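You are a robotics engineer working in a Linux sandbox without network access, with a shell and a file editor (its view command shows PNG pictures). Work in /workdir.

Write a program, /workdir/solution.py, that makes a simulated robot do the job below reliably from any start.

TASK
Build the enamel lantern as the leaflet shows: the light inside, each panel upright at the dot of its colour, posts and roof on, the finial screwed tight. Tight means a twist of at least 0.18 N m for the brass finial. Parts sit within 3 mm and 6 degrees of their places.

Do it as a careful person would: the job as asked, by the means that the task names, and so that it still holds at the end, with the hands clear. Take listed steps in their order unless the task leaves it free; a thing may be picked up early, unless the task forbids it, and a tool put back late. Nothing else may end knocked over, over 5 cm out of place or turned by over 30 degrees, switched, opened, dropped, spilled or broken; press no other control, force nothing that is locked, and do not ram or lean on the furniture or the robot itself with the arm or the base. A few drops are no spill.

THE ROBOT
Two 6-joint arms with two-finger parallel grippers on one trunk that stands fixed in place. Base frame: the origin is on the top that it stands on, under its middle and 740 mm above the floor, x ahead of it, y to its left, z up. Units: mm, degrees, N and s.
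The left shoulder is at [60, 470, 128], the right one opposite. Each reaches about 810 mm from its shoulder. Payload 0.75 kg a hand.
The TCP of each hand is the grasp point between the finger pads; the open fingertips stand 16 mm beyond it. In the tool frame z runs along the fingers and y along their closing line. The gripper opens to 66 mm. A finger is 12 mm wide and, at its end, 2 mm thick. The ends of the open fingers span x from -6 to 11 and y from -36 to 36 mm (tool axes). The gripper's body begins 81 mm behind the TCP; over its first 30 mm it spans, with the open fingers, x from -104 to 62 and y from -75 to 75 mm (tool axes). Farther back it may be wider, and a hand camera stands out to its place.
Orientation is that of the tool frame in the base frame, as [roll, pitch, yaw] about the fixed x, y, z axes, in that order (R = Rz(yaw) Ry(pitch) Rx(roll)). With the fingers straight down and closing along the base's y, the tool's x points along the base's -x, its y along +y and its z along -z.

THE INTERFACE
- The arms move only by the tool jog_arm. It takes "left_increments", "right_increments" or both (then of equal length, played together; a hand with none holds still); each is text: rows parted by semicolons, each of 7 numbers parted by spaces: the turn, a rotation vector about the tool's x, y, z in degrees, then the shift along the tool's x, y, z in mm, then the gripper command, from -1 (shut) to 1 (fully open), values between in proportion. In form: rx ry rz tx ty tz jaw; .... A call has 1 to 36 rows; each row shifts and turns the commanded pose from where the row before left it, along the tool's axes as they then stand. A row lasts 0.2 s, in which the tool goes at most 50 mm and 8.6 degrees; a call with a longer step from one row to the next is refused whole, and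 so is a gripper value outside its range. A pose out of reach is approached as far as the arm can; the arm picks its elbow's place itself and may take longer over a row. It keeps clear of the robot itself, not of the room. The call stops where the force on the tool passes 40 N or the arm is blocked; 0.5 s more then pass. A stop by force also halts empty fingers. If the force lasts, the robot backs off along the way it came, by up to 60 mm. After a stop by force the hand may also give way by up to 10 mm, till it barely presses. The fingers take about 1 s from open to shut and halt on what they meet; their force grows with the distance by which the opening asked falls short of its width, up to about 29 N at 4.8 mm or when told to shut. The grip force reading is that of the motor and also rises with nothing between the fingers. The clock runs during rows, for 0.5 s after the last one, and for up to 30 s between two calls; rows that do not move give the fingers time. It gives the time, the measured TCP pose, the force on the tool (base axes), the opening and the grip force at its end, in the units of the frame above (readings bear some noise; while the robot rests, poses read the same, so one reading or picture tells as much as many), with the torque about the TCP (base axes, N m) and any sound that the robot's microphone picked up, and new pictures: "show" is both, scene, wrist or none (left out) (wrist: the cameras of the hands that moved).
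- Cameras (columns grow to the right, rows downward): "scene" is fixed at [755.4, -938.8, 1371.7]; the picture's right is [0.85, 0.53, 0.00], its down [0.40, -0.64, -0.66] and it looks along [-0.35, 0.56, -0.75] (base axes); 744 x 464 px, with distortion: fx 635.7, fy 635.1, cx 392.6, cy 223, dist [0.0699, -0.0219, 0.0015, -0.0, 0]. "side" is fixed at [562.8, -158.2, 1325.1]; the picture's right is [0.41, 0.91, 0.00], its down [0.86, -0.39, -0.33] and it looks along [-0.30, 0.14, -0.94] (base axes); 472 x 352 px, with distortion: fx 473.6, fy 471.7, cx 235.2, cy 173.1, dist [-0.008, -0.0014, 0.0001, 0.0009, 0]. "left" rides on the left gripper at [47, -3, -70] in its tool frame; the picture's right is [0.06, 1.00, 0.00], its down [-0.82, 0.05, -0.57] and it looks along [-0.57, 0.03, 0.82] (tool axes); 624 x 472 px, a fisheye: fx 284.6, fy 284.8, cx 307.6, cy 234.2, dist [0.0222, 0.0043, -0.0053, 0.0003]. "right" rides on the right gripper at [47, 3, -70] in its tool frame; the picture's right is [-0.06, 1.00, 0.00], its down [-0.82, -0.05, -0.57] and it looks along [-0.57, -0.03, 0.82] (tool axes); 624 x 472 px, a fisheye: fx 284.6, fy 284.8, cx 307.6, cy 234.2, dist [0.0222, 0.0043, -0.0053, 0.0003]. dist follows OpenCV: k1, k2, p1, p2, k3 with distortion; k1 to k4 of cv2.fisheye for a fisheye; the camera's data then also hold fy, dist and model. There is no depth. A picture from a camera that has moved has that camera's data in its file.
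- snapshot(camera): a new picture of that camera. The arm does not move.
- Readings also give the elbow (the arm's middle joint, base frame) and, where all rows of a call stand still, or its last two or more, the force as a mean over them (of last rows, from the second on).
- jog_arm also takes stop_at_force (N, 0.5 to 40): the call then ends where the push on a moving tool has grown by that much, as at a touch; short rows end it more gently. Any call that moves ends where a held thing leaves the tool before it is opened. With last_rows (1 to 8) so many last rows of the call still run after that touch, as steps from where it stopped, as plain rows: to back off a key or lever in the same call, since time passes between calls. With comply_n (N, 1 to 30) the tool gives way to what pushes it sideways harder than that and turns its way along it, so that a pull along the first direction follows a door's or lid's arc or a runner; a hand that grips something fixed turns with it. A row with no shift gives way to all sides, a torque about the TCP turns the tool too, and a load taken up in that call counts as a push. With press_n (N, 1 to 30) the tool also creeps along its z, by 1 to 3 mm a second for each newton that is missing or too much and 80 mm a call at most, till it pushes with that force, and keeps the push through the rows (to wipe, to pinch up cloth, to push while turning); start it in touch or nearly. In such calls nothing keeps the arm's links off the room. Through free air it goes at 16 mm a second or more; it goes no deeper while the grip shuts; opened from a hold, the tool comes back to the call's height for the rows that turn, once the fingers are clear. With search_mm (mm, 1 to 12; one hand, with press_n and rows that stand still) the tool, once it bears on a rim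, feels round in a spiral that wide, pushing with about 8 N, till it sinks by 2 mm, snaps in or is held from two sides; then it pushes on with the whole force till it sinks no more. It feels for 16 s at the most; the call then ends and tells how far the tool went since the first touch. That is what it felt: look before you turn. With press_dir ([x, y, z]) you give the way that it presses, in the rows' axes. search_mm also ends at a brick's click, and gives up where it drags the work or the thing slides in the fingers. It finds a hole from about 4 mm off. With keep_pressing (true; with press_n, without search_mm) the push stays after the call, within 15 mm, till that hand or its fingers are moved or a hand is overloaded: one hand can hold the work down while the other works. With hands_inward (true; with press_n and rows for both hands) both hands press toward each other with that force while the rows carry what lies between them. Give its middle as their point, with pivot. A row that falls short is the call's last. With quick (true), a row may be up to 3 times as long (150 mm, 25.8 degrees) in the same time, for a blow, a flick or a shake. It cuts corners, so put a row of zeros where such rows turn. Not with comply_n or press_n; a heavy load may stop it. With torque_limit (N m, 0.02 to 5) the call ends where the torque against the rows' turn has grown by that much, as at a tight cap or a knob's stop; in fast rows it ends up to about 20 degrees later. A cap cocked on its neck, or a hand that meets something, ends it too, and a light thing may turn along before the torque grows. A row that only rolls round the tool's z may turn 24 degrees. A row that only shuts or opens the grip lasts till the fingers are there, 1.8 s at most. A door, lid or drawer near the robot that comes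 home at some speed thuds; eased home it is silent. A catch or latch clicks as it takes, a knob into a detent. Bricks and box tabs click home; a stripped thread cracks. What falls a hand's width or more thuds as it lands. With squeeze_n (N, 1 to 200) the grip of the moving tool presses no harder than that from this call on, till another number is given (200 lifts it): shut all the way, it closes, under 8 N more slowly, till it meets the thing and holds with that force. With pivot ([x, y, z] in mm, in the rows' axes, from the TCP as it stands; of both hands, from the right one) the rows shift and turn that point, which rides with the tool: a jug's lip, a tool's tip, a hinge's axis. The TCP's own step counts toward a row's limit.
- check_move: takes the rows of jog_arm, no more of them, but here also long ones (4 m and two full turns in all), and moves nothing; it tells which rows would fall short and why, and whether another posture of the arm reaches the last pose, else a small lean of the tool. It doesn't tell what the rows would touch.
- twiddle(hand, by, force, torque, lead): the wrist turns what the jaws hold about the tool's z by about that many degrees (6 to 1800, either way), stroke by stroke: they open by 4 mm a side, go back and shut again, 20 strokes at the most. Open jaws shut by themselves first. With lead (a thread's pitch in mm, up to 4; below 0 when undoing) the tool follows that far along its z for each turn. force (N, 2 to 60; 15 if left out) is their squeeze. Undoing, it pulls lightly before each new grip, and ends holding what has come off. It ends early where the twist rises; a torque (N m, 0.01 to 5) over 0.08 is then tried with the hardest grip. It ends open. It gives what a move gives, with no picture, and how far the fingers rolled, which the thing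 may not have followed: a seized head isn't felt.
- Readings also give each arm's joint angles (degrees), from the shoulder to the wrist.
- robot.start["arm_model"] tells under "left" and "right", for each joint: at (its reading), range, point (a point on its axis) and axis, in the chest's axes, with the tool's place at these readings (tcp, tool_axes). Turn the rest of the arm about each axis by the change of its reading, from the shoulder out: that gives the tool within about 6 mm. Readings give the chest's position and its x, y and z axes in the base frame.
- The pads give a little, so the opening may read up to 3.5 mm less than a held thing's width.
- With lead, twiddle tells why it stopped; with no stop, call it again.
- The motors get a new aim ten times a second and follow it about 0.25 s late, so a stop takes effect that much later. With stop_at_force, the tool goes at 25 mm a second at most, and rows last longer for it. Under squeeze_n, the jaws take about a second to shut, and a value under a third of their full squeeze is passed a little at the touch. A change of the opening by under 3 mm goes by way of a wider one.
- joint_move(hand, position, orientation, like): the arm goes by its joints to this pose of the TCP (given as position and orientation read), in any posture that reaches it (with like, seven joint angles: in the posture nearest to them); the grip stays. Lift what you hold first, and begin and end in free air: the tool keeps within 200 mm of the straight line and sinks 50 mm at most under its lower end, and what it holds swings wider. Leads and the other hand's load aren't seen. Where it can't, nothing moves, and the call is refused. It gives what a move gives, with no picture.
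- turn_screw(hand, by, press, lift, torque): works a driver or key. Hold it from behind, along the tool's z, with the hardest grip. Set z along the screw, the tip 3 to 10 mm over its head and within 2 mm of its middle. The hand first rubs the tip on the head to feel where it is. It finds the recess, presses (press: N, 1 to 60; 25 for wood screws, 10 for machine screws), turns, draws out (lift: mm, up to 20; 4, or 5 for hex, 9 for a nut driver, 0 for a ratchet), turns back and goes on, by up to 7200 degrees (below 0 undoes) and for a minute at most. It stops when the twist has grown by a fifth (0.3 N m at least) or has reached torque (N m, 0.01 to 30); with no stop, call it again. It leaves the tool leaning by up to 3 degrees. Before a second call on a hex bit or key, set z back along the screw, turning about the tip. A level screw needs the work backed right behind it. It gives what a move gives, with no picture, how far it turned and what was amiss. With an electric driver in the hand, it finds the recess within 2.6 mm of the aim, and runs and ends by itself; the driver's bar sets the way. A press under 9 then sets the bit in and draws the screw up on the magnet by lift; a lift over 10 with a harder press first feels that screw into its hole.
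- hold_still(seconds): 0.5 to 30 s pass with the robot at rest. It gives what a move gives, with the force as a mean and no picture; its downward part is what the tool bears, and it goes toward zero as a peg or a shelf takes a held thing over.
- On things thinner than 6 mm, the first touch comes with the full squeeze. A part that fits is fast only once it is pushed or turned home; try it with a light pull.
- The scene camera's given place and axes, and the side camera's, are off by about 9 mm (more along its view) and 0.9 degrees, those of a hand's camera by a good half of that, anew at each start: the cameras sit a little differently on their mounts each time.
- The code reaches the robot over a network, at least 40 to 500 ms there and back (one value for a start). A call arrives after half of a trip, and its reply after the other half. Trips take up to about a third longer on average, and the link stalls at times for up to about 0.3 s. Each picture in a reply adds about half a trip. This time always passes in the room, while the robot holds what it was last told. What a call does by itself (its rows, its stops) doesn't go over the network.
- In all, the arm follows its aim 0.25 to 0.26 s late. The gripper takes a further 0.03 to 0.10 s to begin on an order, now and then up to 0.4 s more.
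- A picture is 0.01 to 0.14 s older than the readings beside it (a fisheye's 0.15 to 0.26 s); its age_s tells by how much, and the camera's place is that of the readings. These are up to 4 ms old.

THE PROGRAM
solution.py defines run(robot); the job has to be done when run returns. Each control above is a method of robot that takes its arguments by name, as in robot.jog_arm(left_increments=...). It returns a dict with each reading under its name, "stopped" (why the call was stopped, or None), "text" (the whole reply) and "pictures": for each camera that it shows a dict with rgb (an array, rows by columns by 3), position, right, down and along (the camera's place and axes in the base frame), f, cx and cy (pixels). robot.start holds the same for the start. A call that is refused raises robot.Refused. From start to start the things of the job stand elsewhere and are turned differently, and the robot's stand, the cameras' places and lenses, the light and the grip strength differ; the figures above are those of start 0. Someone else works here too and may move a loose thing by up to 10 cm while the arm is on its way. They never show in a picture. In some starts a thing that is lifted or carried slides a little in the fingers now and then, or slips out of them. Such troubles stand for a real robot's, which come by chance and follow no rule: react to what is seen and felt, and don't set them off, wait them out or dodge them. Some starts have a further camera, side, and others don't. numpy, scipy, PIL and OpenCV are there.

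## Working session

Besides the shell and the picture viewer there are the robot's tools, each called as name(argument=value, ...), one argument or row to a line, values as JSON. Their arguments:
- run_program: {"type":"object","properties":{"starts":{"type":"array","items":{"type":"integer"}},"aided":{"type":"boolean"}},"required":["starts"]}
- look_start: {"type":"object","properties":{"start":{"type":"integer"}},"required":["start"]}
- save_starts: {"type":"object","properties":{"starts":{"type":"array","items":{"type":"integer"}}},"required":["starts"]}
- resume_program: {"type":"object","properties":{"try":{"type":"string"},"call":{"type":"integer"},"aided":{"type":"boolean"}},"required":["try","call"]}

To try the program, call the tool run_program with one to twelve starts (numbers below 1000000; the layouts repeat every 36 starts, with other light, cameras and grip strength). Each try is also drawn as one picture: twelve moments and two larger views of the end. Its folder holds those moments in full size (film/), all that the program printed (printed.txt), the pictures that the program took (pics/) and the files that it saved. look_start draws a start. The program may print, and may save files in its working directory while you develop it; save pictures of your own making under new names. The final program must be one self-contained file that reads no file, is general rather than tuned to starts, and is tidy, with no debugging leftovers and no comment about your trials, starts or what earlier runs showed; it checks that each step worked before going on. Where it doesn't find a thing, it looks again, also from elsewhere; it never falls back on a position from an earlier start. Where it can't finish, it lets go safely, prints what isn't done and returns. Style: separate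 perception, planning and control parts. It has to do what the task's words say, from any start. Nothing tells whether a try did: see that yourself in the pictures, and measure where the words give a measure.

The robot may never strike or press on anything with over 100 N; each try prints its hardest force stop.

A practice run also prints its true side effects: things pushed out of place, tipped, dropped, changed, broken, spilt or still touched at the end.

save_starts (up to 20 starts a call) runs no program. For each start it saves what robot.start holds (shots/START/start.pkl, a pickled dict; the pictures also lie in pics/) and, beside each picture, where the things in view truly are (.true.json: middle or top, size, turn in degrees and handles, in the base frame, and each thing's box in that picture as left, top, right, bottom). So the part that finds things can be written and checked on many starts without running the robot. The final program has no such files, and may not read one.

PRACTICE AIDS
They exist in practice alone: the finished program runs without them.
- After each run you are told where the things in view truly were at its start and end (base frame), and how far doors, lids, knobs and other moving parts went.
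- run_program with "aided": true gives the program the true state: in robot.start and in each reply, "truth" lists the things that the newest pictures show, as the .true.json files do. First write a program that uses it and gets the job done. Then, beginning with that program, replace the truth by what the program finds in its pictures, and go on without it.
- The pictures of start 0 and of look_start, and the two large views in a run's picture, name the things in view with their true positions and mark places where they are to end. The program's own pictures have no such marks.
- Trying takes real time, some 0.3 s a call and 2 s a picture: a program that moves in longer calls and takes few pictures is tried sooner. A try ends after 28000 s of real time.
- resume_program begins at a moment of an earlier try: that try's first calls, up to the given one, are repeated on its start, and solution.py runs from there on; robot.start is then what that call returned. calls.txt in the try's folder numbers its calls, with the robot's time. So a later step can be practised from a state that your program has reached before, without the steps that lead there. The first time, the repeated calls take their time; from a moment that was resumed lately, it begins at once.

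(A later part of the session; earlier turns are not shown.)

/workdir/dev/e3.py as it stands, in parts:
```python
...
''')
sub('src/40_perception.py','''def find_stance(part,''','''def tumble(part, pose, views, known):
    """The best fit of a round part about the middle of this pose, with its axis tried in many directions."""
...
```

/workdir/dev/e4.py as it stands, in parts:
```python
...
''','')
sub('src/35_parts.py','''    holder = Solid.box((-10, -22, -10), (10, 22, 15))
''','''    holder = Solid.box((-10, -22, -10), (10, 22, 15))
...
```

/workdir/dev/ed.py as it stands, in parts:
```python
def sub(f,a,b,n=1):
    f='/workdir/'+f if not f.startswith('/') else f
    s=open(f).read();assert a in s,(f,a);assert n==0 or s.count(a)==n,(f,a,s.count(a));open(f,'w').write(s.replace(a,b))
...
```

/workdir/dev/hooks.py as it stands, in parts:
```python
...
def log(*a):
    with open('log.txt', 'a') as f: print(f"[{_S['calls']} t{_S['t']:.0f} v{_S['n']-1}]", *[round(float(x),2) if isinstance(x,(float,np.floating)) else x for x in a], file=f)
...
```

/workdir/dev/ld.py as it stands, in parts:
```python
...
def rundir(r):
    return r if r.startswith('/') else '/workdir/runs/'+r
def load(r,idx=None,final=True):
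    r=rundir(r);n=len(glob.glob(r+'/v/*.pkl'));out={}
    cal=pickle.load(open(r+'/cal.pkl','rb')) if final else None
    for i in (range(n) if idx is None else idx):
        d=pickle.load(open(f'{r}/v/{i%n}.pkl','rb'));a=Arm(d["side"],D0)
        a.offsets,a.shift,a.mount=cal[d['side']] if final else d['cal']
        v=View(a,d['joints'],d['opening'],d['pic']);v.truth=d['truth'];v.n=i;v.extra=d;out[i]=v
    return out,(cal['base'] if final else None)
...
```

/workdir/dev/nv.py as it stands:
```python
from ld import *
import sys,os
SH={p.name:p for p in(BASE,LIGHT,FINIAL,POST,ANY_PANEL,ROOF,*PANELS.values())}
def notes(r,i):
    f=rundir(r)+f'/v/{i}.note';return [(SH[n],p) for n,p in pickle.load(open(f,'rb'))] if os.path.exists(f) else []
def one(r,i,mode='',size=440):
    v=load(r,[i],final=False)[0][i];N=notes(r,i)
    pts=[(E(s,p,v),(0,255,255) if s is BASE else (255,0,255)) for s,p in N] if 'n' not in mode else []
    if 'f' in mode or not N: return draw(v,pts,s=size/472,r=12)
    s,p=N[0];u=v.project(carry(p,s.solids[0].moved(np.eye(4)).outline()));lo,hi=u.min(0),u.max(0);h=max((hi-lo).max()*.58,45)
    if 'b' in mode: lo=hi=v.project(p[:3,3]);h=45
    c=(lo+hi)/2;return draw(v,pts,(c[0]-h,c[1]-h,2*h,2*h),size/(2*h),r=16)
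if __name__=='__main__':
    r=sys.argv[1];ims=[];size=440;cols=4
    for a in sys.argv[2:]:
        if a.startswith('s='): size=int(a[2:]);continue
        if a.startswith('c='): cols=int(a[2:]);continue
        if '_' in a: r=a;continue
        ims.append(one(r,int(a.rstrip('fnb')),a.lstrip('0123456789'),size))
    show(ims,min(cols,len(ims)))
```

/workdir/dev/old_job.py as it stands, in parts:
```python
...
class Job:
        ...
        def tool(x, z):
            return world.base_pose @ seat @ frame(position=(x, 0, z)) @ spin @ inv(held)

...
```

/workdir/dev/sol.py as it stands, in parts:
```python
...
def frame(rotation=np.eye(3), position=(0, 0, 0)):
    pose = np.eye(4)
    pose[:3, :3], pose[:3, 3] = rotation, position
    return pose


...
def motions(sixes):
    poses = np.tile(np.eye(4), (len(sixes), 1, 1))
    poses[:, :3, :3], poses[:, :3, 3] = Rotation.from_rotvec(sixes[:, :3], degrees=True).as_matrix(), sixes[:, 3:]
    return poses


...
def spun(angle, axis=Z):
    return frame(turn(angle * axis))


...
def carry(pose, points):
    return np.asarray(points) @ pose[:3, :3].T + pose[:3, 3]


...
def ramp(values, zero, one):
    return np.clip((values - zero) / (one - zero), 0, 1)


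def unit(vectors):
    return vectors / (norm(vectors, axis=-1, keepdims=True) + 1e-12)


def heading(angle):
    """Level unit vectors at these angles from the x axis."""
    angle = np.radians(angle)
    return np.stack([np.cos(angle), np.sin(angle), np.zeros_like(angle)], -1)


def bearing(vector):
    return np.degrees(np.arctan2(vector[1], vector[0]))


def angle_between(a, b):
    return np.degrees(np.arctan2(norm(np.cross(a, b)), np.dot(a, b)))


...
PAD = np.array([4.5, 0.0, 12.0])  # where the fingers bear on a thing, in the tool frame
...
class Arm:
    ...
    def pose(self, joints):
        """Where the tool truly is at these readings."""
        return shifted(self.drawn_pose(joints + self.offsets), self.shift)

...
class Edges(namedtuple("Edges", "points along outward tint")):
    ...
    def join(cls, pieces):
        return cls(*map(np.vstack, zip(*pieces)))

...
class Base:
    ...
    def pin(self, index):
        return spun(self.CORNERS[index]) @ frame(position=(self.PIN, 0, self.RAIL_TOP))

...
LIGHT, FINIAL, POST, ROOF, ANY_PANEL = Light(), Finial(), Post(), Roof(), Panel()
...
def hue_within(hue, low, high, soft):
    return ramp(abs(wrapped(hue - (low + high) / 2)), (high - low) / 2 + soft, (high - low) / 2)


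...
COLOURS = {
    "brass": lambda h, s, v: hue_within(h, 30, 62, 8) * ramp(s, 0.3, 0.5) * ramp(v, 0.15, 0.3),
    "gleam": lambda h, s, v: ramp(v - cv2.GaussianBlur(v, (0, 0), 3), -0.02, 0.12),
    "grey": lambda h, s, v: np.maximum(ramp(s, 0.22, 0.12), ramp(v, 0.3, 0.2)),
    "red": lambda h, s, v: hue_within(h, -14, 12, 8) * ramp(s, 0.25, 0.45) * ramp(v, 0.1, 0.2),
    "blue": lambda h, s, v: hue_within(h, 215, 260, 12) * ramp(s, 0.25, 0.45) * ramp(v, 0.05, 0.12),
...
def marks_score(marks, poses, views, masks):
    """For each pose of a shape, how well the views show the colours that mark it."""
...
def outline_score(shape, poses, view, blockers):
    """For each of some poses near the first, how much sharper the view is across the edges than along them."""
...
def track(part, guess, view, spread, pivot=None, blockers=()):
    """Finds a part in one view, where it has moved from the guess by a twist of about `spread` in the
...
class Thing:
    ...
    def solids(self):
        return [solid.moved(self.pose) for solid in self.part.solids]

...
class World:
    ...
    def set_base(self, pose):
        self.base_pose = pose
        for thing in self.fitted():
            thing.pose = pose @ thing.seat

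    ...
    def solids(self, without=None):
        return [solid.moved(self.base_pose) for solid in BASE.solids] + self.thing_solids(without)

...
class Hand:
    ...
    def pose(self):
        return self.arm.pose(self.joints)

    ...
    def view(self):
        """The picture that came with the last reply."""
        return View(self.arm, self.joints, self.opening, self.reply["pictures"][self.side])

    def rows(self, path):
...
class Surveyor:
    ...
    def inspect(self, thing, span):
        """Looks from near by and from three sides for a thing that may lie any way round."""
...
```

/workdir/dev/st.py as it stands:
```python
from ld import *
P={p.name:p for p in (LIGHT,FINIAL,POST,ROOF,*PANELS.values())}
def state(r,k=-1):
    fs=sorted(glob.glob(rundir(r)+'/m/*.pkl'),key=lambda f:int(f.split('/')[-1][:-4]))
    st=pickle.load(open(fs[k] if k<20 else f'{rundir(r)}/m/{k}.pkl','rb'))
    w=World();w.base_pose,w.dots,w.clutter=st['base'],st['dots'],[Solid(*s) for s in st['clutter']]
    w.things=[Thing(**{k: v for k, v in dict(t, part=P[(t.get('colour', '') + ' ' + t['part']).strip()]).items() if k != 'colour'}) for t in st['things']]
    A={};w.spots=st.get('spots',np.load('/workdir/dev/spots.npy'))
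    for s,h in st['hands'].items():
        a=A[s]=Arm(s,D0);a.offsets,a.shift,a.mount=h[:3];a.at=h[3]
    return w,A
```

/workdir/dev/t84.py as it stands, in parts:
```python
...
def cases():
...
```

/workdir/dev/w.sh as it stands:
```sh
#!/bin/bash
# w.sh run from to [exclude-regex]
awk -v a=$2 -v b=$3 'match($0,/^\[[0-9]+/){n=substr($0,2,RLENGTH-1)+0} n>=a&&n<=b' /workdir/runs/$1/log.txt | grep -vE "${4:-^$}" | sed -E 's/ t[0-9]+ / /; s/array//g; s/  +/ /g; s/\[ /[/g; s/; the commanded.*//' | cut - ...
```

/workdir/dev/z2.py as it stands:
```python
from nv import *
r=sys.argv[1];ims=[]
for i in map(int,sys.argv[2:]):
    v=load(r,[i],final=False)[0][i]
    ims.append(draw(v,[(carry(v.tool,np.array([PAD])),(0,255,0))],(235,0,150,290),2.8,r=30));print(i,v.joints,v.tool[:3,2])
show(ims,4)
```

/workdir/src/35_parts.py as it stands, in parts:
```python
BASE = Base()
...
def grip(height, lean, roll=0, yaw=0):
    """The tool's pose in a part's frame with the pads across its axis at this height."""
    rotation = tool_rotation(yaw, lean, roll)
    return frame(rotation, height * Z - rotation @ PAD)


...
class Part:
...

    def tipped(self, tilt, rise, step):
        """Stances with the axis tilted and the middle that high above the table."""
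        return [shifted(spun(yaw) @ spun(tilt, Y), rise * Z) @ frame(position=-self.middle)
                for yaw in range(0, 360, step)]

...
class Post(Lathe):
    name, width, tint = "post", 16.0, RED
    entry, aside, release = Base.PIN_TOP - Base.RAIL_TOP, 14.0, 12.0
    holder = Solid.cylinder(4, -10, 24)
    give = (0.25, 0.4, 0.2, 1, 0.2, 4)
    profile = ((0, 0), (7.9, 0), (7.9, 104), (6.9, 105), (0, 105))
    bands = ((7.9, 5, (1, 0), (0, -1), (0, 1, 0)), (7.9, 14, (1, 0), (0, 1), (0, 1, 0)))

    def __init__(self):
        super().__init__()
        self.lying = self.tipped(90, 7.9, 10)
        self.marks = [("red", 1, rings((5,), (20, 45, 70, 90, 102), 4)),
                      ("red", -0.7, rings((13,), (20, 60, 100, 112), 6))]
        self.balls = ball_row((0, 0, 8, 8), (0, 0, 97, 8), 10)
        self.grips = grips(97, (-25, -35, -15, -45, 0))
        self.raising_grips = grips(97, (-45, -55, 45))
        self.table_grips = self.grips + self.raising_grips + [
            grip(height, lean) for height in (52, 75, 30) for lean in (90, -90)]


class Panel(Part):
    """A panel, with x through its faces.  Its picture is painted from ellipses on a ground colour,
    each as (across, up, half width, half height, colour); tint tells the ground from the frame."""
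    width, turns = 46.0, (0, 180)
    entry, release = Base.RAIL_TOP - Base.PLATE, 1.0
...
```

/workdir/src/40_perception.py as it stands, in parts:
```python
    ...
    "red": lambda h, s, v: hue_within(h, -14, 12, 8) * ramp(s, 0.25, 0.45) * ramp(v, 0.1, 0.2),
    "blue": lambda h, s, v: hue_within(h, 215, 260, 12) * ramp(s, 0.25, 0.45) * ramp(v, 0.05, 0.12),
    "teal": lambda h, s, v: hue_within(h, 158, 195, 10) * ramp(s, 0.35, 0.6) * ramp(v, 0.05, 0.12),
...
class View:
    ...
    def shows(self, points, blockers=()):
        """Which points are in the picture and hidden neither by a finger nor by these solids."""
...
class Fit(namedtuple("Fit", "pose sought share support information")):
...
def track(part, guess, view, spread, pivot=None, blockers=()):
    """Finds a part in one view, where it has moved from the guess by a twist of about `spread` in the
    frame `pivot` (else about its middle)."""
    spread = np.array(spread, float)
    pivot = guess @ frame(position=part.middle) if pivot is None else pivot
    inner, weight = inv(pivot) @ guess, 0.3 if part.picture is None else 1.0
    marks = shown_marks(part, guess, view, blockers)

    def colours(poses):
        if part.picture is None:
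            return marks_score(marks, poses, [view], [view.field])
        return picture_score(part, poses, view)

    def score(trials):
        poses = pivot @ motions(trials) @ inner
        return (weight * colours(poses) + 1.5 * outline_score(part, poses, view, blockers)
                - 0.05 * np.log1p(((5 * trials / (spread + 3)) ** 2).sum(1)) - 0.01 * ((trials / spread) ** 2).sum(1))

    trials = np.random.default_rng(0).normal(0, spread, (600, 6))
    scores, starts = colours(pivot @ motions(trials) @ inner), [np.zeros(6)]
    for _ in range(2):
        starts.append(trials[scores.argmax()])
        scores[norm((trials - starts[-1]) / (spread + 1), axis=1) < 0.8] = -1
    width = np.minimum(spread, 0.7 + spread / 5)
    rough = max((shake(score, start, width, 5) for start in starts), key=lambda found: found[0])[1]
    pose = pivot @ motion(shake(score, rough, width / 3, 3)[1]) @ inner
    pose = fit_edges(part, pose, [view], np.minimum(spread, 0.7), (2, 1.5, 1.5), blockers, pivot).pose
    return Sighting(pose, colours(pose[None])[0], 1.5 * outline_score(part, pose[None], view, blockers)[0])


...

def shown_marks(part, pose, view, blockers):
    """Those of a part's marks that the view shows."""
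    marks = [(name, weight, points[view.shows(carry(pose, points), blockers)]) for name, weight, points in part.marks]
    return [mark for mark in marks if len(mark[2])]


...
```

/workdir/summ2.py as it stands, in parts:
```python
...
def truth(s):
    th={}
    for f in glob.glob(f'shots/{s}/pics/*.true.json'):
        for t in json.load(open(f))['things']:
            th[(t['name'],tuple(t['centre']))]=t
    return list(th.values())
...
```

View /workdir/pics/m.png

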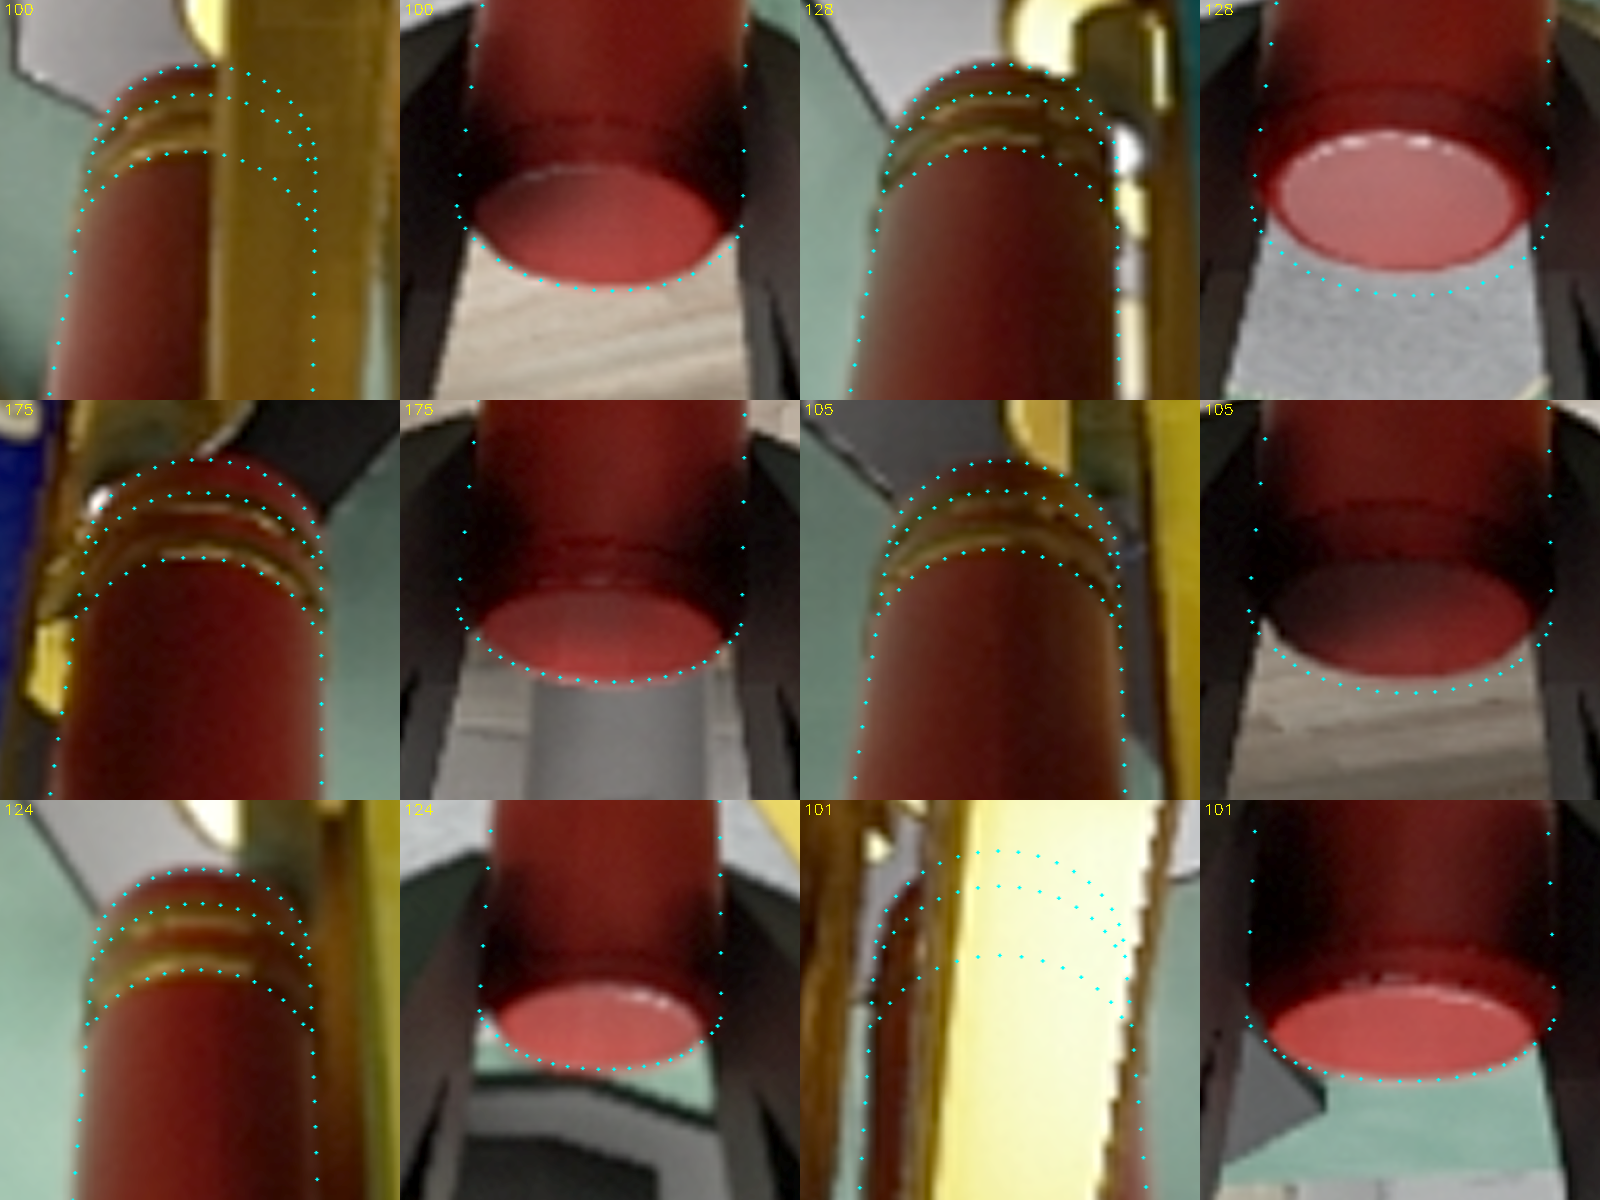

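```bash
cd /workdir/dev; cat > t85.py <<'E'
from t84 import *
from st import *
import inspect;print(inspect.getsource(state))
C=cases();print(len(C))
c=[c for c in C if c['run']=='036_start125'][5]
def heldpose(h):
    ax=unit(PAD-h);return frame(np.c_[unit(np.cross(Y,ax)),unit(np.cross(ax,np.cross(Y,ax))),ax],h)
H=heldpose(c['steps'][0]['held'])
R=np.arange(-3,9,.5)
print('   ',R)
for s in c['steps']:
    v=load(c['run'],[s['v']],final=False)[0][s['v']];pads=v.tool@frame(position=PAD)
    p=track(POST,v.tool@H,v,(1.5,.1,.5,1,.2,2),pads).pose
    P=np.array([pads@spun(r,Y)@inv(pads)@p for r in R]);P=np.r_[[p],P]
    print(s['v'],(150*outline_score(POST,P,v,[])[1:]).round().astype(int), (100*marks_score(POST.marks,P,[v],[v.field])[1::4]).round())
E
python3 t85.py
```

```text
def state(r,k=-1):
    fs=sorted(glob.glob(rundir(r)+'/m/*.pkl'),key=lambda f:int(f.split('/')[-1][:-4]))
    st=pickle.load(open(fs[k] if k<20 else f'{rundir(r)}/m/{k}.pkl','rb'))
    w=World();w.base_pose,w.dots,w.clutter=st['base'],st['dots'],[Solid(*s) for s in st['clutter']]
    w.things=[Thing(**{k: v for k, v in dict(t, part=P[(t.get('colour', '') + ' ' + t['part']).strip()]).items() if k != 'colour'}) for t in st['things']]
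    A={};w.spots=st.get('spots',np.load('/workdir/dev/spots.npy'))
    for s,h in st['hands'].items():
        a=A[s]=Arm(s,D0);a.offsets,a.shift,a.mount=h[:3];a.at=h[3]
    return w,A

120
    [-3.  -2.5 -2.  -1.5 -1.  -0.5  0.   0.5  1.   1.5  2.   2.5  3.   3.5  4.   4.5  5.   5.5  6.   6.5  7.   7.5  8.   8.5]
142 [54 54 52 42 45 65 69 59 42 34 33 41 39 35 34 32 31 37 41 39 34 27 21 19] [69. 76. 77. 77. 75. 69.]
143 [54 57 50 44 49 65 66 58 50 45 44 50 46 42 42 41 40 42 42 41 38 32 29 28] [68. 75. 75. 76. 76. 70.]
144 [54 56 50 44 48 63 61 52 46 42 43 46 41 37 35 35 34 35 34 31 27 27 25 20] [67. 73. 72. 75. 73. 67.]
145 [43 44 41 39 38 47 49 42 36 33 33 34 31 28 26 22 20 21 21 21 20 18 16 15] [55. 60. 58. 61. 63. 60.]
146 [33 34 30 28 29 37 38 31 26 23 22 20 16 15 14 13 15 16 16 16 15 12 12 14] [54. 56. 57. 58. 59. 56.]
147 [44 45 42 38 39 49 52 44 37 35 35 36 32 30 25 24 25 24 25 24 23 21 22 19] [51. 55. 55. 57. 59. 56.]
148 [44 45 42 38 40 49 51 43 37 35 37 36 32 31 27 23 23 23 24 23 23 21 20 18] [53. 55. 55. 57. 59. 57.]
149 [40 42 37 35 37 46 47 40 37 34 35 35 31 31 29 27 27 28 28 28 27 24 21 21] [51. 54. 54. 55. 57. 55.]
150 [50 53 53 45 43 50 59 55 45 39 36 41 40 34 34 34 30 31 30 28 28 26 20 18] [64. 66. 65. 65. 63. 59.]
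151 [33 30 36 38 39 32 29 32 43 46 35 30 26 25 27 25 24 26 25 25 26 29 29 28] [57. 59. 58. 59. 60. 62.]
152 [41 42 41 32 29 42 49 41 33 31 31 36 37 30 31 34 31 33 37 34 33 32 30 25] [66. 67. 67. 67. 68. 62.]
153 [45 45 43 37 38 49 55 47 40 36 33 35 34 32 31 31 33 33 32 41 37 27 22 28] [61. 62. 61. 60. 61. 56.]
154 [47 47 42 41 52 54 52 45 40 44 58 58 47 40 40 41 40 37 34 32 29 27 25 26] [65. 68. 67. 67. 67. 69.]
155 [36 37 36 34 30 32 39 39 38 32 32 40 43 39 33 27 21 20 23 22 23 24 21 21] [66. 67. 66. 66. 68. 67.]
156 [37 37 35 32 28 30 39 39 37 31 29 38 45 40 30 25 22 21 21 20 18 15 15 15] [67. 68. 68. 69. 70. 71.]
157 [37 37 36 32 27 30 41 41 36 30 31 41 43 39 28 24 21 20 22 23 22 22 23 20] [69. 70. 69. 70. 72. 72.]
158 [41 42 45 45 44 43 36 36 49 49 47 42 35 37 49 51 46 38 34 30 29 30 30 22] [67. 69. 68. 70. 70. 71.]
159 [34 34 34 37 39 40 40 34 32 37 43 44 43 34 33 42 51 48 37 33 31 29 39 40] [65. 67. 68. 69. 70. 70.]
160 [28 28 29 30 34 32 32 29 25 25 34 34 32 27 24 28 34 35 30 21 17 15 16 15] [64. 65. 65. 65. 66. 67.]
```

```bash
cd /workdir/dev; cat > t86.py <<'E'
from t84 import *
from st import *
C=cases()
def heldpose(h):
    ax=unit(PAD-h);return frame(np.c_[unit(np.cross(Y,ax)),unit(np.cross(ax,np.cross(Y,ax))),ax],h)
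COLOURS['ruddy']=lambda h,s,v: hue_within(h,-14,8,14)*ramp(s,0.3,0.55)*ramp(v,0.03,0.08)
def skin(eye,col):
    near=7.9*heading(bearing(eye)+np.arange(-45,46,15));rows=lambda zs:np.vstack([near+z*Z for z in zs])
    return [(col,1,rows((2.5,17,21,26))),(col,-1,rows((-3,-6,-10,-15)))]
R=np.arange(-3,9,.5)
for run,k in (('036_start125',5),('036_start123',3)):
  c=[c for c in C if c['run']==run][k];H=heldpose(c['steps'][0]['held'])
  for s in c['steps'][::2]:
    v=load(c['run'],[s['v']],final=False)[0][s['v']];pads=v.tool@frame(position=PAD)
    p=track(POST,v.tool@H,v,(1.5,.1,.5,1,.2,2),pads).pose
    P=np.array([pads@spun(r,Y)@inv(pads)@p for r in R]);P=np.r_[[p],P];eye=carry(inv(p),v.eye)
    o=150*outline_score(POST,P,v,[])[1:]
    for col in('ruddy',):
        m=100*marks_score(skin(eye,col),P[1:],[v],[v.field])
        T=[t for t in (v.truth['things'] if isinstance(v.truth,dict) else v.truth) if 'red' in t['name']];t=max(T,key=lambda t:t['centre'][2])
        print(s['v'],col,' '.join('%3d'%x for x in m),R[(o+.5*m).argmax()],t['tilt'])
E
python3 t86.py
```

```text
142 ruddy  52  47  41  52  65  87  97  94  77  55  50  49  48  42  32  25  25  27  34  37  27  17  11   7 0.0 1
144 ruddy  42  40  36  43  56  77  92  92  82  64  50  48  46  40  32  26  25  27  37  37  25  19  16  19 0.0 0
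146 ruddy  36  31  30  36  51  66  73  71  59  46  39  40  43  41  34  24  20  29  38  37  29  22  18  17 0.0 1
148 ruddy  53  48  45  50  64  80  88  86  73  57  47  45  47  43  35  27  24  32  41  41  29  21  15  16 0.0 1
150 ruddy  46  45  38  40  48  67  83  93  90  78  64  52  49  51  48  36  28  27  33  42  41  32  23  17 0.5 2
152 ruddy  50  49  43  51  63  81  89  87  76  57  48  45  45  46  37  27  24  23  31  39  35  28  19  15 0.0 3
154 ruddy  50  35  32  40  49  51  43  43  48  65  81  91  90  78  63  54  50  49  49  42  33  27  27  35 2.5 4
156 ruddy  58  50  33  30  34  33  48  41  42  46  61  81  89  89  80  61  48  44  42  42  43  37  29  25 3.0 3
158 ruddy  66  76  73  57  47  32  38  43  41  49  38  38  44  58  80  93  93  85  66  55  49  46  44  44 4.5 6
160 ruddy  43  58  59  63  50  42  23   3  19  22  24  32  28  25  41  55  78  86  85  81  64  42  39  39 5.5 6
139 ruddy  61  59  58  58  63  73  83  78  61  50  46  36  28  25  26  24  17  10   7  10   9   6   4   4 0.0 1
141 ruddy  62  57  55  52  50  52  58  62  57  50  37  26  21  18  14  10   9  10  10   8   8   9   6   3 0.0 1
143 ruddy  25  24  25  26  29  37  45  46  37  29  25  22  17  15  15  17  15  11  10  11  10   6   4   6 0.0 0
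145 ruddy  79  73  59  46  41  38  34  32  38  49  60  59  53  45  31  22  18  15  11  12  13  13  13  18 2.0 2
147 ruddy  51  59  55  45  41  43  47  47  48  53  57  54  43  35  30  27  23  19  16  17  17  12   6   7 2.0 2
149 ruddy  58  68  66  59  54  51  53  52  53  58  63  62  52  42  36  31  27  22  18  17  19  16  10   8 -2.0 2
151 ruddy  46  57  72  81  77  65  57  54  55  54  52  54  61  64  55  44  36  30  25  21  17  14  14  15 -1.5 2
153 ruddy  26  39  48  63  78  86  75  59  50  48  53  50  50  55  70  80  77  61  49  41  35  30  24  21 4.5 3
155 ruddy  19  30  41  52  66  78  76  59  43  35  36  41  39  42  50  64  76  72  62  54  41  32  30  26 5.0 4
157 ruddy  15  25  35  47  57  74  84  83  71  61  58  58  60  59  61  68  75  74  59  47  43  36  29  27 5.0 3
159 ruddy   3   6  14  25  37  48  58  73  82  86  76  63  54  53  54  53  50  55  66  78  80  69  54  50 7.0 4
161 ruddy   8   8  11  18  27  35  41  49  61  69  71  63  51  48  50  56  55  58  65  75  78  72  56  47 7.0 3
163 ruddy  11  12  12  13  13  16  25  34  43  49  59  69  78  76  67  55  50  53  56  59  59  62  69  73 8.5 5
165 ruddy  17  16  15  15  14  14  14  15  17  23  29  38  44  53  64  73  76  71  62  53  52  51  51  48 5.0 7
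167 ruddy  16  16  17  18  18  18  17  18  18  17  17  20  26  33  41  46  56  65  73  74  65  53  45  44 6.5 7
```

```bash
cd /workdir/dev; python3 z2.py 036_start123 143 153 159 165;  dev=1; ./w.sh 036_start123 237 286 'jog|truth|base|LEANS' 130 | grep -E "tried|held" | cut -c1-90 | head -40
```

```text
143 [ 69.03   6.88  96.45 -13.77  54.51  31.84] [ 0.32 -0.29 -0.9 ]
153 [ 67.65   6.12  98.1  -12.62  51.84  30.25] [ 0.32 -0.31 -0.89]
159 [ 67.91   5.83  99.41 -13.84  49.59  31.05] [ 0.33 -0.33 -0.88]
165 [ 68.91   5.58  99.6  -15.03  49.24  33.22] [ 0.34 -0.34 -0.88]
[240 v139] held 14.5 0.56 0.52 [45.17 -0.2 100.67] [0.09 -0.25 0.02]
[241 v140] held 14.5 0.64 0.53 [45.4 -0.07 100.85] [-0.11 -0.19 -0.25]
[242 v141] held 14.5 0.5 0.44 [45.37 0.05 100.82] [-0.11 0.06 0.04]
[243 v142] held 14.5 0.62 0.55 [45.33 0.3 101.07] [-0.11 -0.07 -0.21]
[244 v143] held 14.5 0.65 0.55 [45.4 0.42 101.1 ] [-0.07 -0.07 -0.06]
[245 v144] held 14.5 0.66 0.55 [45.56 0.5 101.05] [-0.08 -0.1 -0.02]
[246 v144] tried [-0.46 -2.68 22.13] [1.2, -1.5, 8.3]
[248 v145] held 14.5 0.54 0.4 [46.06 1.17 100.45] [-0.41 0.03 0.31]
[249 v146] held 14.5 0.62 0.51 [45.81 1.37 100.63] [-0.07 0.14 -0.06]
[250 v147] held 14.5 0.62 0.47 [45.58 1.51 100.84] [-0.04 0.12 -0.09]
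[251 v148] held 14.5 0.6 0.48 [45.45 1.74 101.02] [-0.13 0.04 -0.11]
[252 v149] held 14.5 0.57 0.47 [45.5 1.8 101.04] [-0.06 -0.05 -0.04]
[253 v149] tried [-0.43 -4.11 22.13] [1.3, 0.0, 9.4]
[255 v150] held 14.5 0.52 0.36 [46.86 1.93 99.79] [-0.29 -0.49 0.55]
[256 v151] held 14.5 0.59 0.47 [47.14 2. 99.62] [-0.09 -0.17 0.03]
[257 v152] held 14.5 0.57 0.45 [47.26 1.9 99.61] [0.03 -0.12 -0.04]
[258 v152] tried [-0.31 -2.93 23.04] [1.8, -1.6, 9.7]
[260 v153] held 14.5 0.52 0.46 [49.04 2.12 97.99] [-0.39 -0.69 0.66]
[261 v154] held 14.5 0.61 0.5 [49.06 2.08 98.1 ] [-0.01 -0.08 -0.11]
[262 v154] tried [-1.36 -5.82 23.53] [1.9, -2.9, 10.8]
[264 v155] held 14.5 0.56 0.44 [50.35 1.63 96.8 ] [0.07 -0.53 0.57]
[265 v156] held 14.5 0.6 0.5 [50.36 1.64 96.93] [-0.01 -0.11 -0.12]
[266 v157] held 14.5 0.58 0.49 [50.36 1.65 97.03] [-0.01 -0.06 -0.09]
[267 v158] held 14.5 0.57 0.47 [50.35 1.64 97.11] [-0.01 -0.05 -0.07]
[268 v158] tried [-0.76 -3.65 23.77] [2.1, 0.5, 8.7]
[270 v159] held 14.5 0.52 0.46 [52.04 2.4 95.61] [-0.66 -0.67 0.52]
[271 v160] held 14.5 0.55 0.51 [52.2 2.36 95.63] [-0.07 -0.17 -0.09]
[272 v161] held 14.5 0.58 0.49 [52.07 2.25 95.83] [0.06 -0.01 -0.1 ]
[273 v161] tried [-0.31 -6.3 23.87] [1.1, -2.1, 10.5]
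[275 v162] held 14.5 0.54 0.47 [51.1 2.64 96.52] [-0.02 0.55 -0.15]
[276 v163] held 14.5 0.49 0.5 [51.02 2.71 96.63] [-0.01 0.01 -0.07]
[277 v164] held 14.5 0.53 0.49 [52.22 3.16 95.66] [-0.45 -0.53 0.28]
[278 v165] held 14.5 0.5 0.49 [53.35 3.55 94.84] [-0.45 -0.55 0.16]
[279 v166] held 14.5 0.47 0.49 [54.46 3.79 93.83] [-0.25 -0.48 0.32]
[280 v167] held 14.5 0.49 0.5 [55.45 3.78 93. ] [-0.17 -0.52 0.22]
[281 v167] tried [-1.37 0.59 15.61] [1.3, 1.9, 5.1]
[282 v168] held 14.6 0.38 0.36 [55.95 4.62 92.62] [-0.53 -0.15 0.04]
```

View /workdir/pics/m.png

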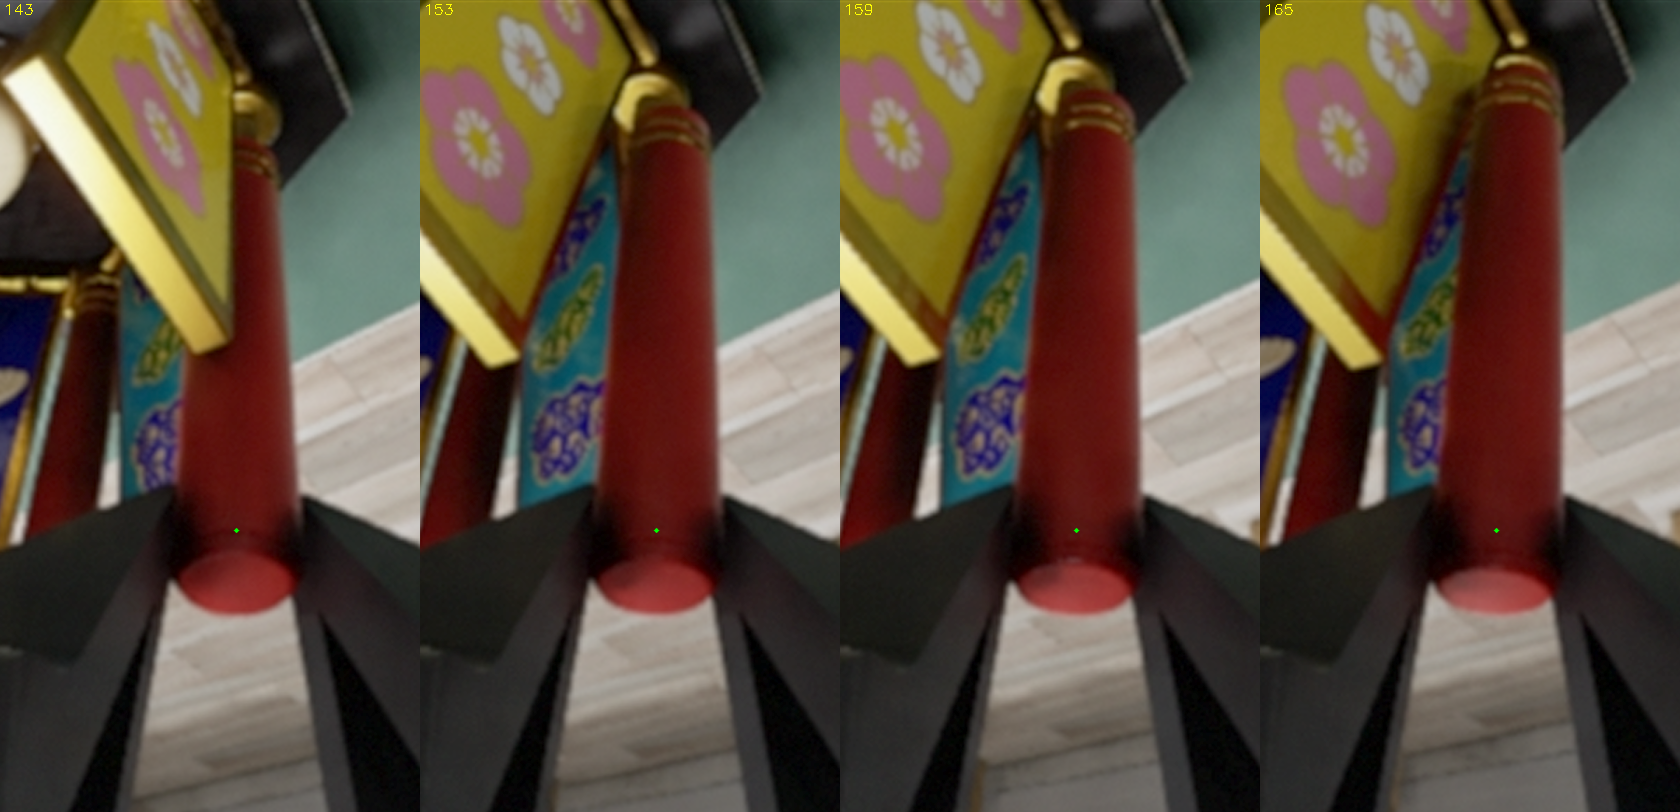

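```bash
cd /workdir/dev; cp -r ../src src_2; cat > e7.py <<'E'
from ed import *
sub('src/35_parts.py','''    def tipped(self''','''    def foot_marks(self, eye):
        """Further marks that tell, from this eye, just where it ends."""
        return []

    def tipped(self''')
sub('src/35_parts.py','''    give = (0.25, 0.4, 0.2, 1, 0.2, 4)
    profile = ((0, 0), (7.9, 0), (7.9, 104), (6.9, 105), (0, 105))
    bands = ((7.9, 5, (1, 0), (0, -1), (0, 1, 0)), (7.9, 14, (1, 0), (0, 1), (0, 1, 0)))
''','''    give = (0.5, 2, 0.4, 0.7, 0.2, 3)
    profile = ((0, 0), (6.9, 0), (7.9, 1), (7.9, 104), (6.9, 105), (0, 105))
    bands = ((7.9, 6, (1, 0), (0, -1), (0, 1, 0)), (7.9, 15, (1, 0), (0, 1), (0, 1, 0)))
''')
sub('src/35_parts.py','''            grip(height, lean) for height in (52, 75, 30) for lean in (90, -90)]
''','''            grip(height, lean) for height in (52, 75, 30) for lean in (90, -90)]

    def foot_marks(self, eye):
        near_side = 7.9 * heading(bearing(eye) + np.arange(-45, 46, 15))
        return [("lacquer", weight, np.vstack([near_side + z * Z for z in heights])) for weight, heights in (
            (0.6, (3.5, 18, 22, 27)), (-0.5, (-2, -6, -12, -20, -30, -40)), (-0.1, (7.6, 13.4)))]
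''')
sub('src/40_perception.py','''    "blue": lambda''','''    "lacquer": lambda h, s, v: hue_within(h, -14, 8, 14) * ramp(s, 0.3, 0.55) * ramp(v, 0.03, 0.08),
    "blue": lambda''')
sub('src/40_perception.py','''    marks = shown_marks(part, guess, view, blockers)
''','''    marks, foot = (shown_marks(marks, guess, view, blockers)
                   for marks in (part.marks, part.foot_marks(carry(inv(guess), view.eye))))
''')
sub('src/40_perception.py','''    def score(trials):
        poses = pivot @ motions(trials) @ inner
        return (weight * colours(poses) + 1.5''','''    def likeness(poses):
        return weight * colours(poses) + marks_score(foot, poses, [view], [view.field])

    def score(trials):
        poses = pivot @ motions(trials) @ inner
        return (likeness(poses) + 1.5''')
sub('src/40_perception.py','scores, starts = colours(pivot','scores, starts = likeness(pivot')
sub('src/40_perception.py','''def shown_marks(part, pose, view, blockers):
    """Those of a part's marks that the view shows."""
    marks = [(name, weight, points[view.shows(carry(pose, points), blockers)]) for name, weight, points in part.marks]''','''def shown_marks(marks, pose, view, blockers):
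    """Those marks of a part at this pose that the view shows."""
    marks = [(name, weight, points[view.shows(carry(pose, points), blockers)]) for name, weight, points in marks]''')
E
python3 e7.py; cd ..; python3 build.py; cd dev; cat > t87.py <<'E'
from t84 import *
from st import *
import multiprocessing as mp,os
cv2.setNumThreads(1)
def heldpose(h):
    ax=unit(PAD-h);return frame(np.c_[unit(np.cross(Y,ax)),unit(np.cross(ax,np.cross(Y,ax))),ax],h)
def markbefore(run,v):
    best=None
    for l in open(rundir(run)+'/log.txt'):
        m=re.match(r'\[(\d+) t\d+ v(\d+)\] MARK',l)
        if m and int(m[2])<v: best=int(m[1])
    return best
def one(c):
    w,A=state(c['run'],markbefore(c['run'],c['steps'][0]['v']));H=heldpose(c['steps'][0]['held']);out=[]
    w.things=[t for t in w.things if t.seat is not None]
    for k,s in enumerate(c['steps']):
        v=load(c['run'],[s['v']],final=False)[0][s['v']];pads=v.tool@frame(position=PAD);bl=w.solids()
        seen,slid=(track(POST,v.tool@H,v,g,pads,bl) for g in (POST.give,np.maximum(POST.give,(0,5,0,5,0,7))))
        wide=slid.outline>max(seen.outline+.15,.5*(k>1))
        if wide: seen=slid
        H=inv(v.tool)@seen.pose;N=notes(c['run'],s['v'])
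        f=unit(-v.tool[:3,0]*[1,1,0]);M=np.array([f,np.cross(f,Z),Z]);off=np.full(3,np.nan)
        if N and N[0][0] is BASE and 'seen' in s:
            w.set_base(N[0][1]);pins=[(w.base_pose@BASE.pin(j))[:3,3] for j in range(6)];off=M@min((seen.pose[:3,3]-p for p in pins),key=norm)
        T=[t for t in (v.truth['things'] if isinstance(v.truth,dict) else v.truth) if 'red' in t['name']];t=max(T,key=lambda t:t['centre'][2])
        out.append(dict(s,new=H[:3,3],off=off,wide=wide,d=M@v.tool[:3,:3]@(H[:3,3]-s['held']),tilt=angle_between(seen.pose[:3,2],Z),ttilt=t['tilt'],sc=seen[1:]))
    return dict(c,steps=out)
if __name__=='__main__':
    with mp.Pool(2) as p: R=p.map(one,cases())
    pickle.dump(R,open('t87.pkl','wb'))
E
time python3 t87.py; cat > t88.py <<'E'
from ld import *
R=pickle.load(open('t87.pkl','rb'))
jn,jo,home,d=[],[],{25:[],35:[],15:[]},[]
for c in R:
    S=c['steps'];tr=[k for k,s in enumerate(S) if 'tried' in s]
    if not tr: continue
    for a,b in zip(S[1:tr[0]],S[2:tr[0]+1]):
        jn.append(norm(b['new']-a['new']));jo.append(norm(b['held']-a['held']))
        if jn[-1]>1.2: print('jump',c['run'],b['v'],b['new']-a['new'],b['d'],b['wide'],b['sc'])
    d.append(S[tr[0]]['d'])
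    if len(tr)==1 and 'home' in S[-1]: home[int(c['lean']//10*10+5)].append(np.r_[S[-1]['off'],S[-1]['d'],S[tr[0]]['off']])
    if len(tr)>1: print(c['run'],S[0]['v'],' '.join(f"({s['off'][0]:.1f},{s['off'][1]:.1f})T{s['tried'][2]:.0f} t{s['tilt']:.0f}/{s['ttilt']}" for s in S if 'tried' in s),S[-1]['off'])
print('jitter new',np.percentile(jn,[50,90,99]),'old',np.percentile(jo,[50,90,99]));print('d',np.mean(d,0),np.std(d,0))
for k,h in home.items():
    if h: print(k,len(h),np.nanmean(h,0),np.nanstd(h,0))
E
python3 t88.py
```

```text
2493 lines
031_start64 143 (-1.3,0.1)T24 t1/1 (-0.5,0.5)T18 t0/1 [-0.27  0.31 12.8 ]
031_start73 150 (-0.9,-0.8)T22 t1/0 (-1.0,1.1)T19 t1/1 [ 1.8   0.65 14.57]
jump 031_start75 118 [0.94 0.54 0.83] [-0.51  0.04 -0.06] False (np.float64(0.6608325242996216), np.float64(0.5994341550655474))
jump 031_start88 116 [ 0.44 -0.43  1.11] [-0.69  0.11  0.61] False (np.float64(0.5459442138671875), np.float64(0.5050132217203127))
jump 031_start93 102 [-1.3  -0.79  1.  ] [-0.58  0.12  0.28] False (np.float64(0.6621953696012497), np.float64(0.5113325355752093))
031_start93 97 (-0.2,-0.7)T20 t0/0 (0.0,0.6)T17 t0/0 [ 0.66 -0.48 13.15]
real	2m5.557s
user	3m38.055s
sys	0m3.708s
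Traceback (most recent call last):
  File "/workdir/dev/t88.py", line 11, in <module>
    if len(tr)==1 and 'home' in S[-1]: home[int(c['lean']//10*10+5)].append(np.r_[S[-1]['off'],S[-1]['d'],S[tr[0]]['off']])
                                       ~~~~^^^^^^^^^^^^^^^^^^^^^^^^^
KeyError: 5
```

```bash
cd /workdir/dev; sed -i 's/{25:\[\],35:\[\],15:\[\]}/{25:[],35:[],15:[],5:[]}/' t88.py; python3 t88.py | cut -c1-260
```

```text
031_start64 143 (-1.3,0.1)T24 t1/1 (-0.5,0.5)T18 t0/1 [-0.27  0.31 12.8 ]
031_start73 150 (-0.9,-0.8)T22 t1/0 (-1.0,1.1)T19 t1/1 [ 1.8   0.65 14.57]
jump 031_start75 118 [0.94 0.54 0.83] [-0.51  0.04 -0.06] False (np.float64(0.6608325242996216), np.float64(0.5994341550655474))
jump 031_start88 116 [ 0.44 -0.43  1.11] [-0.69  0.11  0.61] False (np.float64(0.5459442138671875), np.float64(0.5050132217203127))
jump 031_start93 102 [-1.3  -0.79  1.  ] [-0.58  0.12  0.28] False (np.float64(0.6621953696012497), np.float64(0.5113325355752093))
031_start93 97 (-0.2,-0.7)T20 t0/0 (0.0,0.6)T17 t0/0 [ 0.66 -0.48 13.15]
031_start93 139 (0.1,-0.8)T22 t1/1 (-1.7,0.3)T23 t1/1 (-3.5,-1.4)T23 t1/1 (-0.2,0.4)T17 t2/1 [ 2.31  0.92 12.22]
jump 036_start108 112 [-0.91 -1.    0.54] [-0.35  0.19 -0.08] False (np.float64(0.610436886548996), np.float64(0.5522148465212999))
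036_start108 117 (0.6,-0.3)T21 t1/1 (-0.4,0.0)T18 t1/1 [ 1.97  0.27 13.82]
jump 036_start112 102 [-2.03  0.01  1.6 ] [ 2.18  0.38 -0.53] False (np.float64(0.691536158323288), np.float64(0.695815466712014))
jump 036_start112 103 [ 1.57 -0.32 -1.32] [-0.19  0.29 -0.21] False (np.float64(0.6470233798027039), np.float64(0.4386966187039899))
jump 036_start112 124 [ 1.57  0.15 -1.04] [-1.38 -0.03  0.05] False (np.float64(0.683508425951004), np.float64(0.41569303788123535))
036_start121 96 (-0.8,-0.5)T20 t0/0 (0.0,-1.0)T17 t0/0 [ 0.14  0.02 12.63]
036_start121 137 (-0.9,-0.5)T23 t0/1 (-1.9,0.5)T23 t1/1 (-2.7,0.5)T23 t1/1 (0.0,1.0)T17 t2/1 [ 0.61  1.33 12.35]
036_start123 109 (-1.4,-0.4)T21 t1/0 (-1.0,-0.2)T19 t0/1 [ 1.21 -0.36 14.26]
036_start123 119 (-1.6,-0.0)T23 t0/1 (-0.3,0.5)T16 t0/1 [ 2.02 -0.06 11.38]
036_start123 139 (-1.5,-0.3)T22 t1/0 (-3.3,0.1)T22 t3/2 (-6.5,-0.3)T23 t3/2 (-2.8,0.9)T24 t4/3 (-5.6,-0.3)T24 t4/3 (-3.3,0.3)T24 t4/3 (-9.8,1.9)T16 t8/7 [-13.12   1.7   11.91]
036_start125 115 (-1.3,-0.7)T23 t0/0 (0.1,0.5)T15 t0/0 [ 0.71 -0.15  9.87]
036_start125 142 (0.0,-2.0)T23 t0/0 (-4.7,0.3)T25 t3/2 (-6.8,-0.1)T24 t4/3 (-9.0,1.2)T16 t7/6 [-10.53  -1.37  11.2 ]
jitter new [0.17 0.46 1.59] old [0.17 0.4  0.99]
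d [-0.62  0.02  0.01] [0.17 0.08 0.15]
25 75 [ 0.62 -0.01 11.74 -0.6   0.    0.07 -0.44 -0.02 28.05] [0.72 0.58 1.35 0.24 0.17 0.18 0.57 0.55 1.22]
35 30 [ 1.04 -0.01 12.18 -0.81 -0.07  0.04 -0.33  0.11 27.7 ] [1.33 0.59 1.49 0.23 0.41 0.12 0.53 0.56 1.16]
15 1 [ 0.46  0.26 11.26 -0.28 -0.04 -0.26 -0.89  0.43 27.34] [0. 0. 0. 0. 0. 0. 0. 0. 0.]
5 1 [ 0.5  -0.1  14.42  3.48  0.1   0.55 -0.22 -0.83 28.19] [0. 0. 0. 0. 0. 0. 0. 0. 0.]
```

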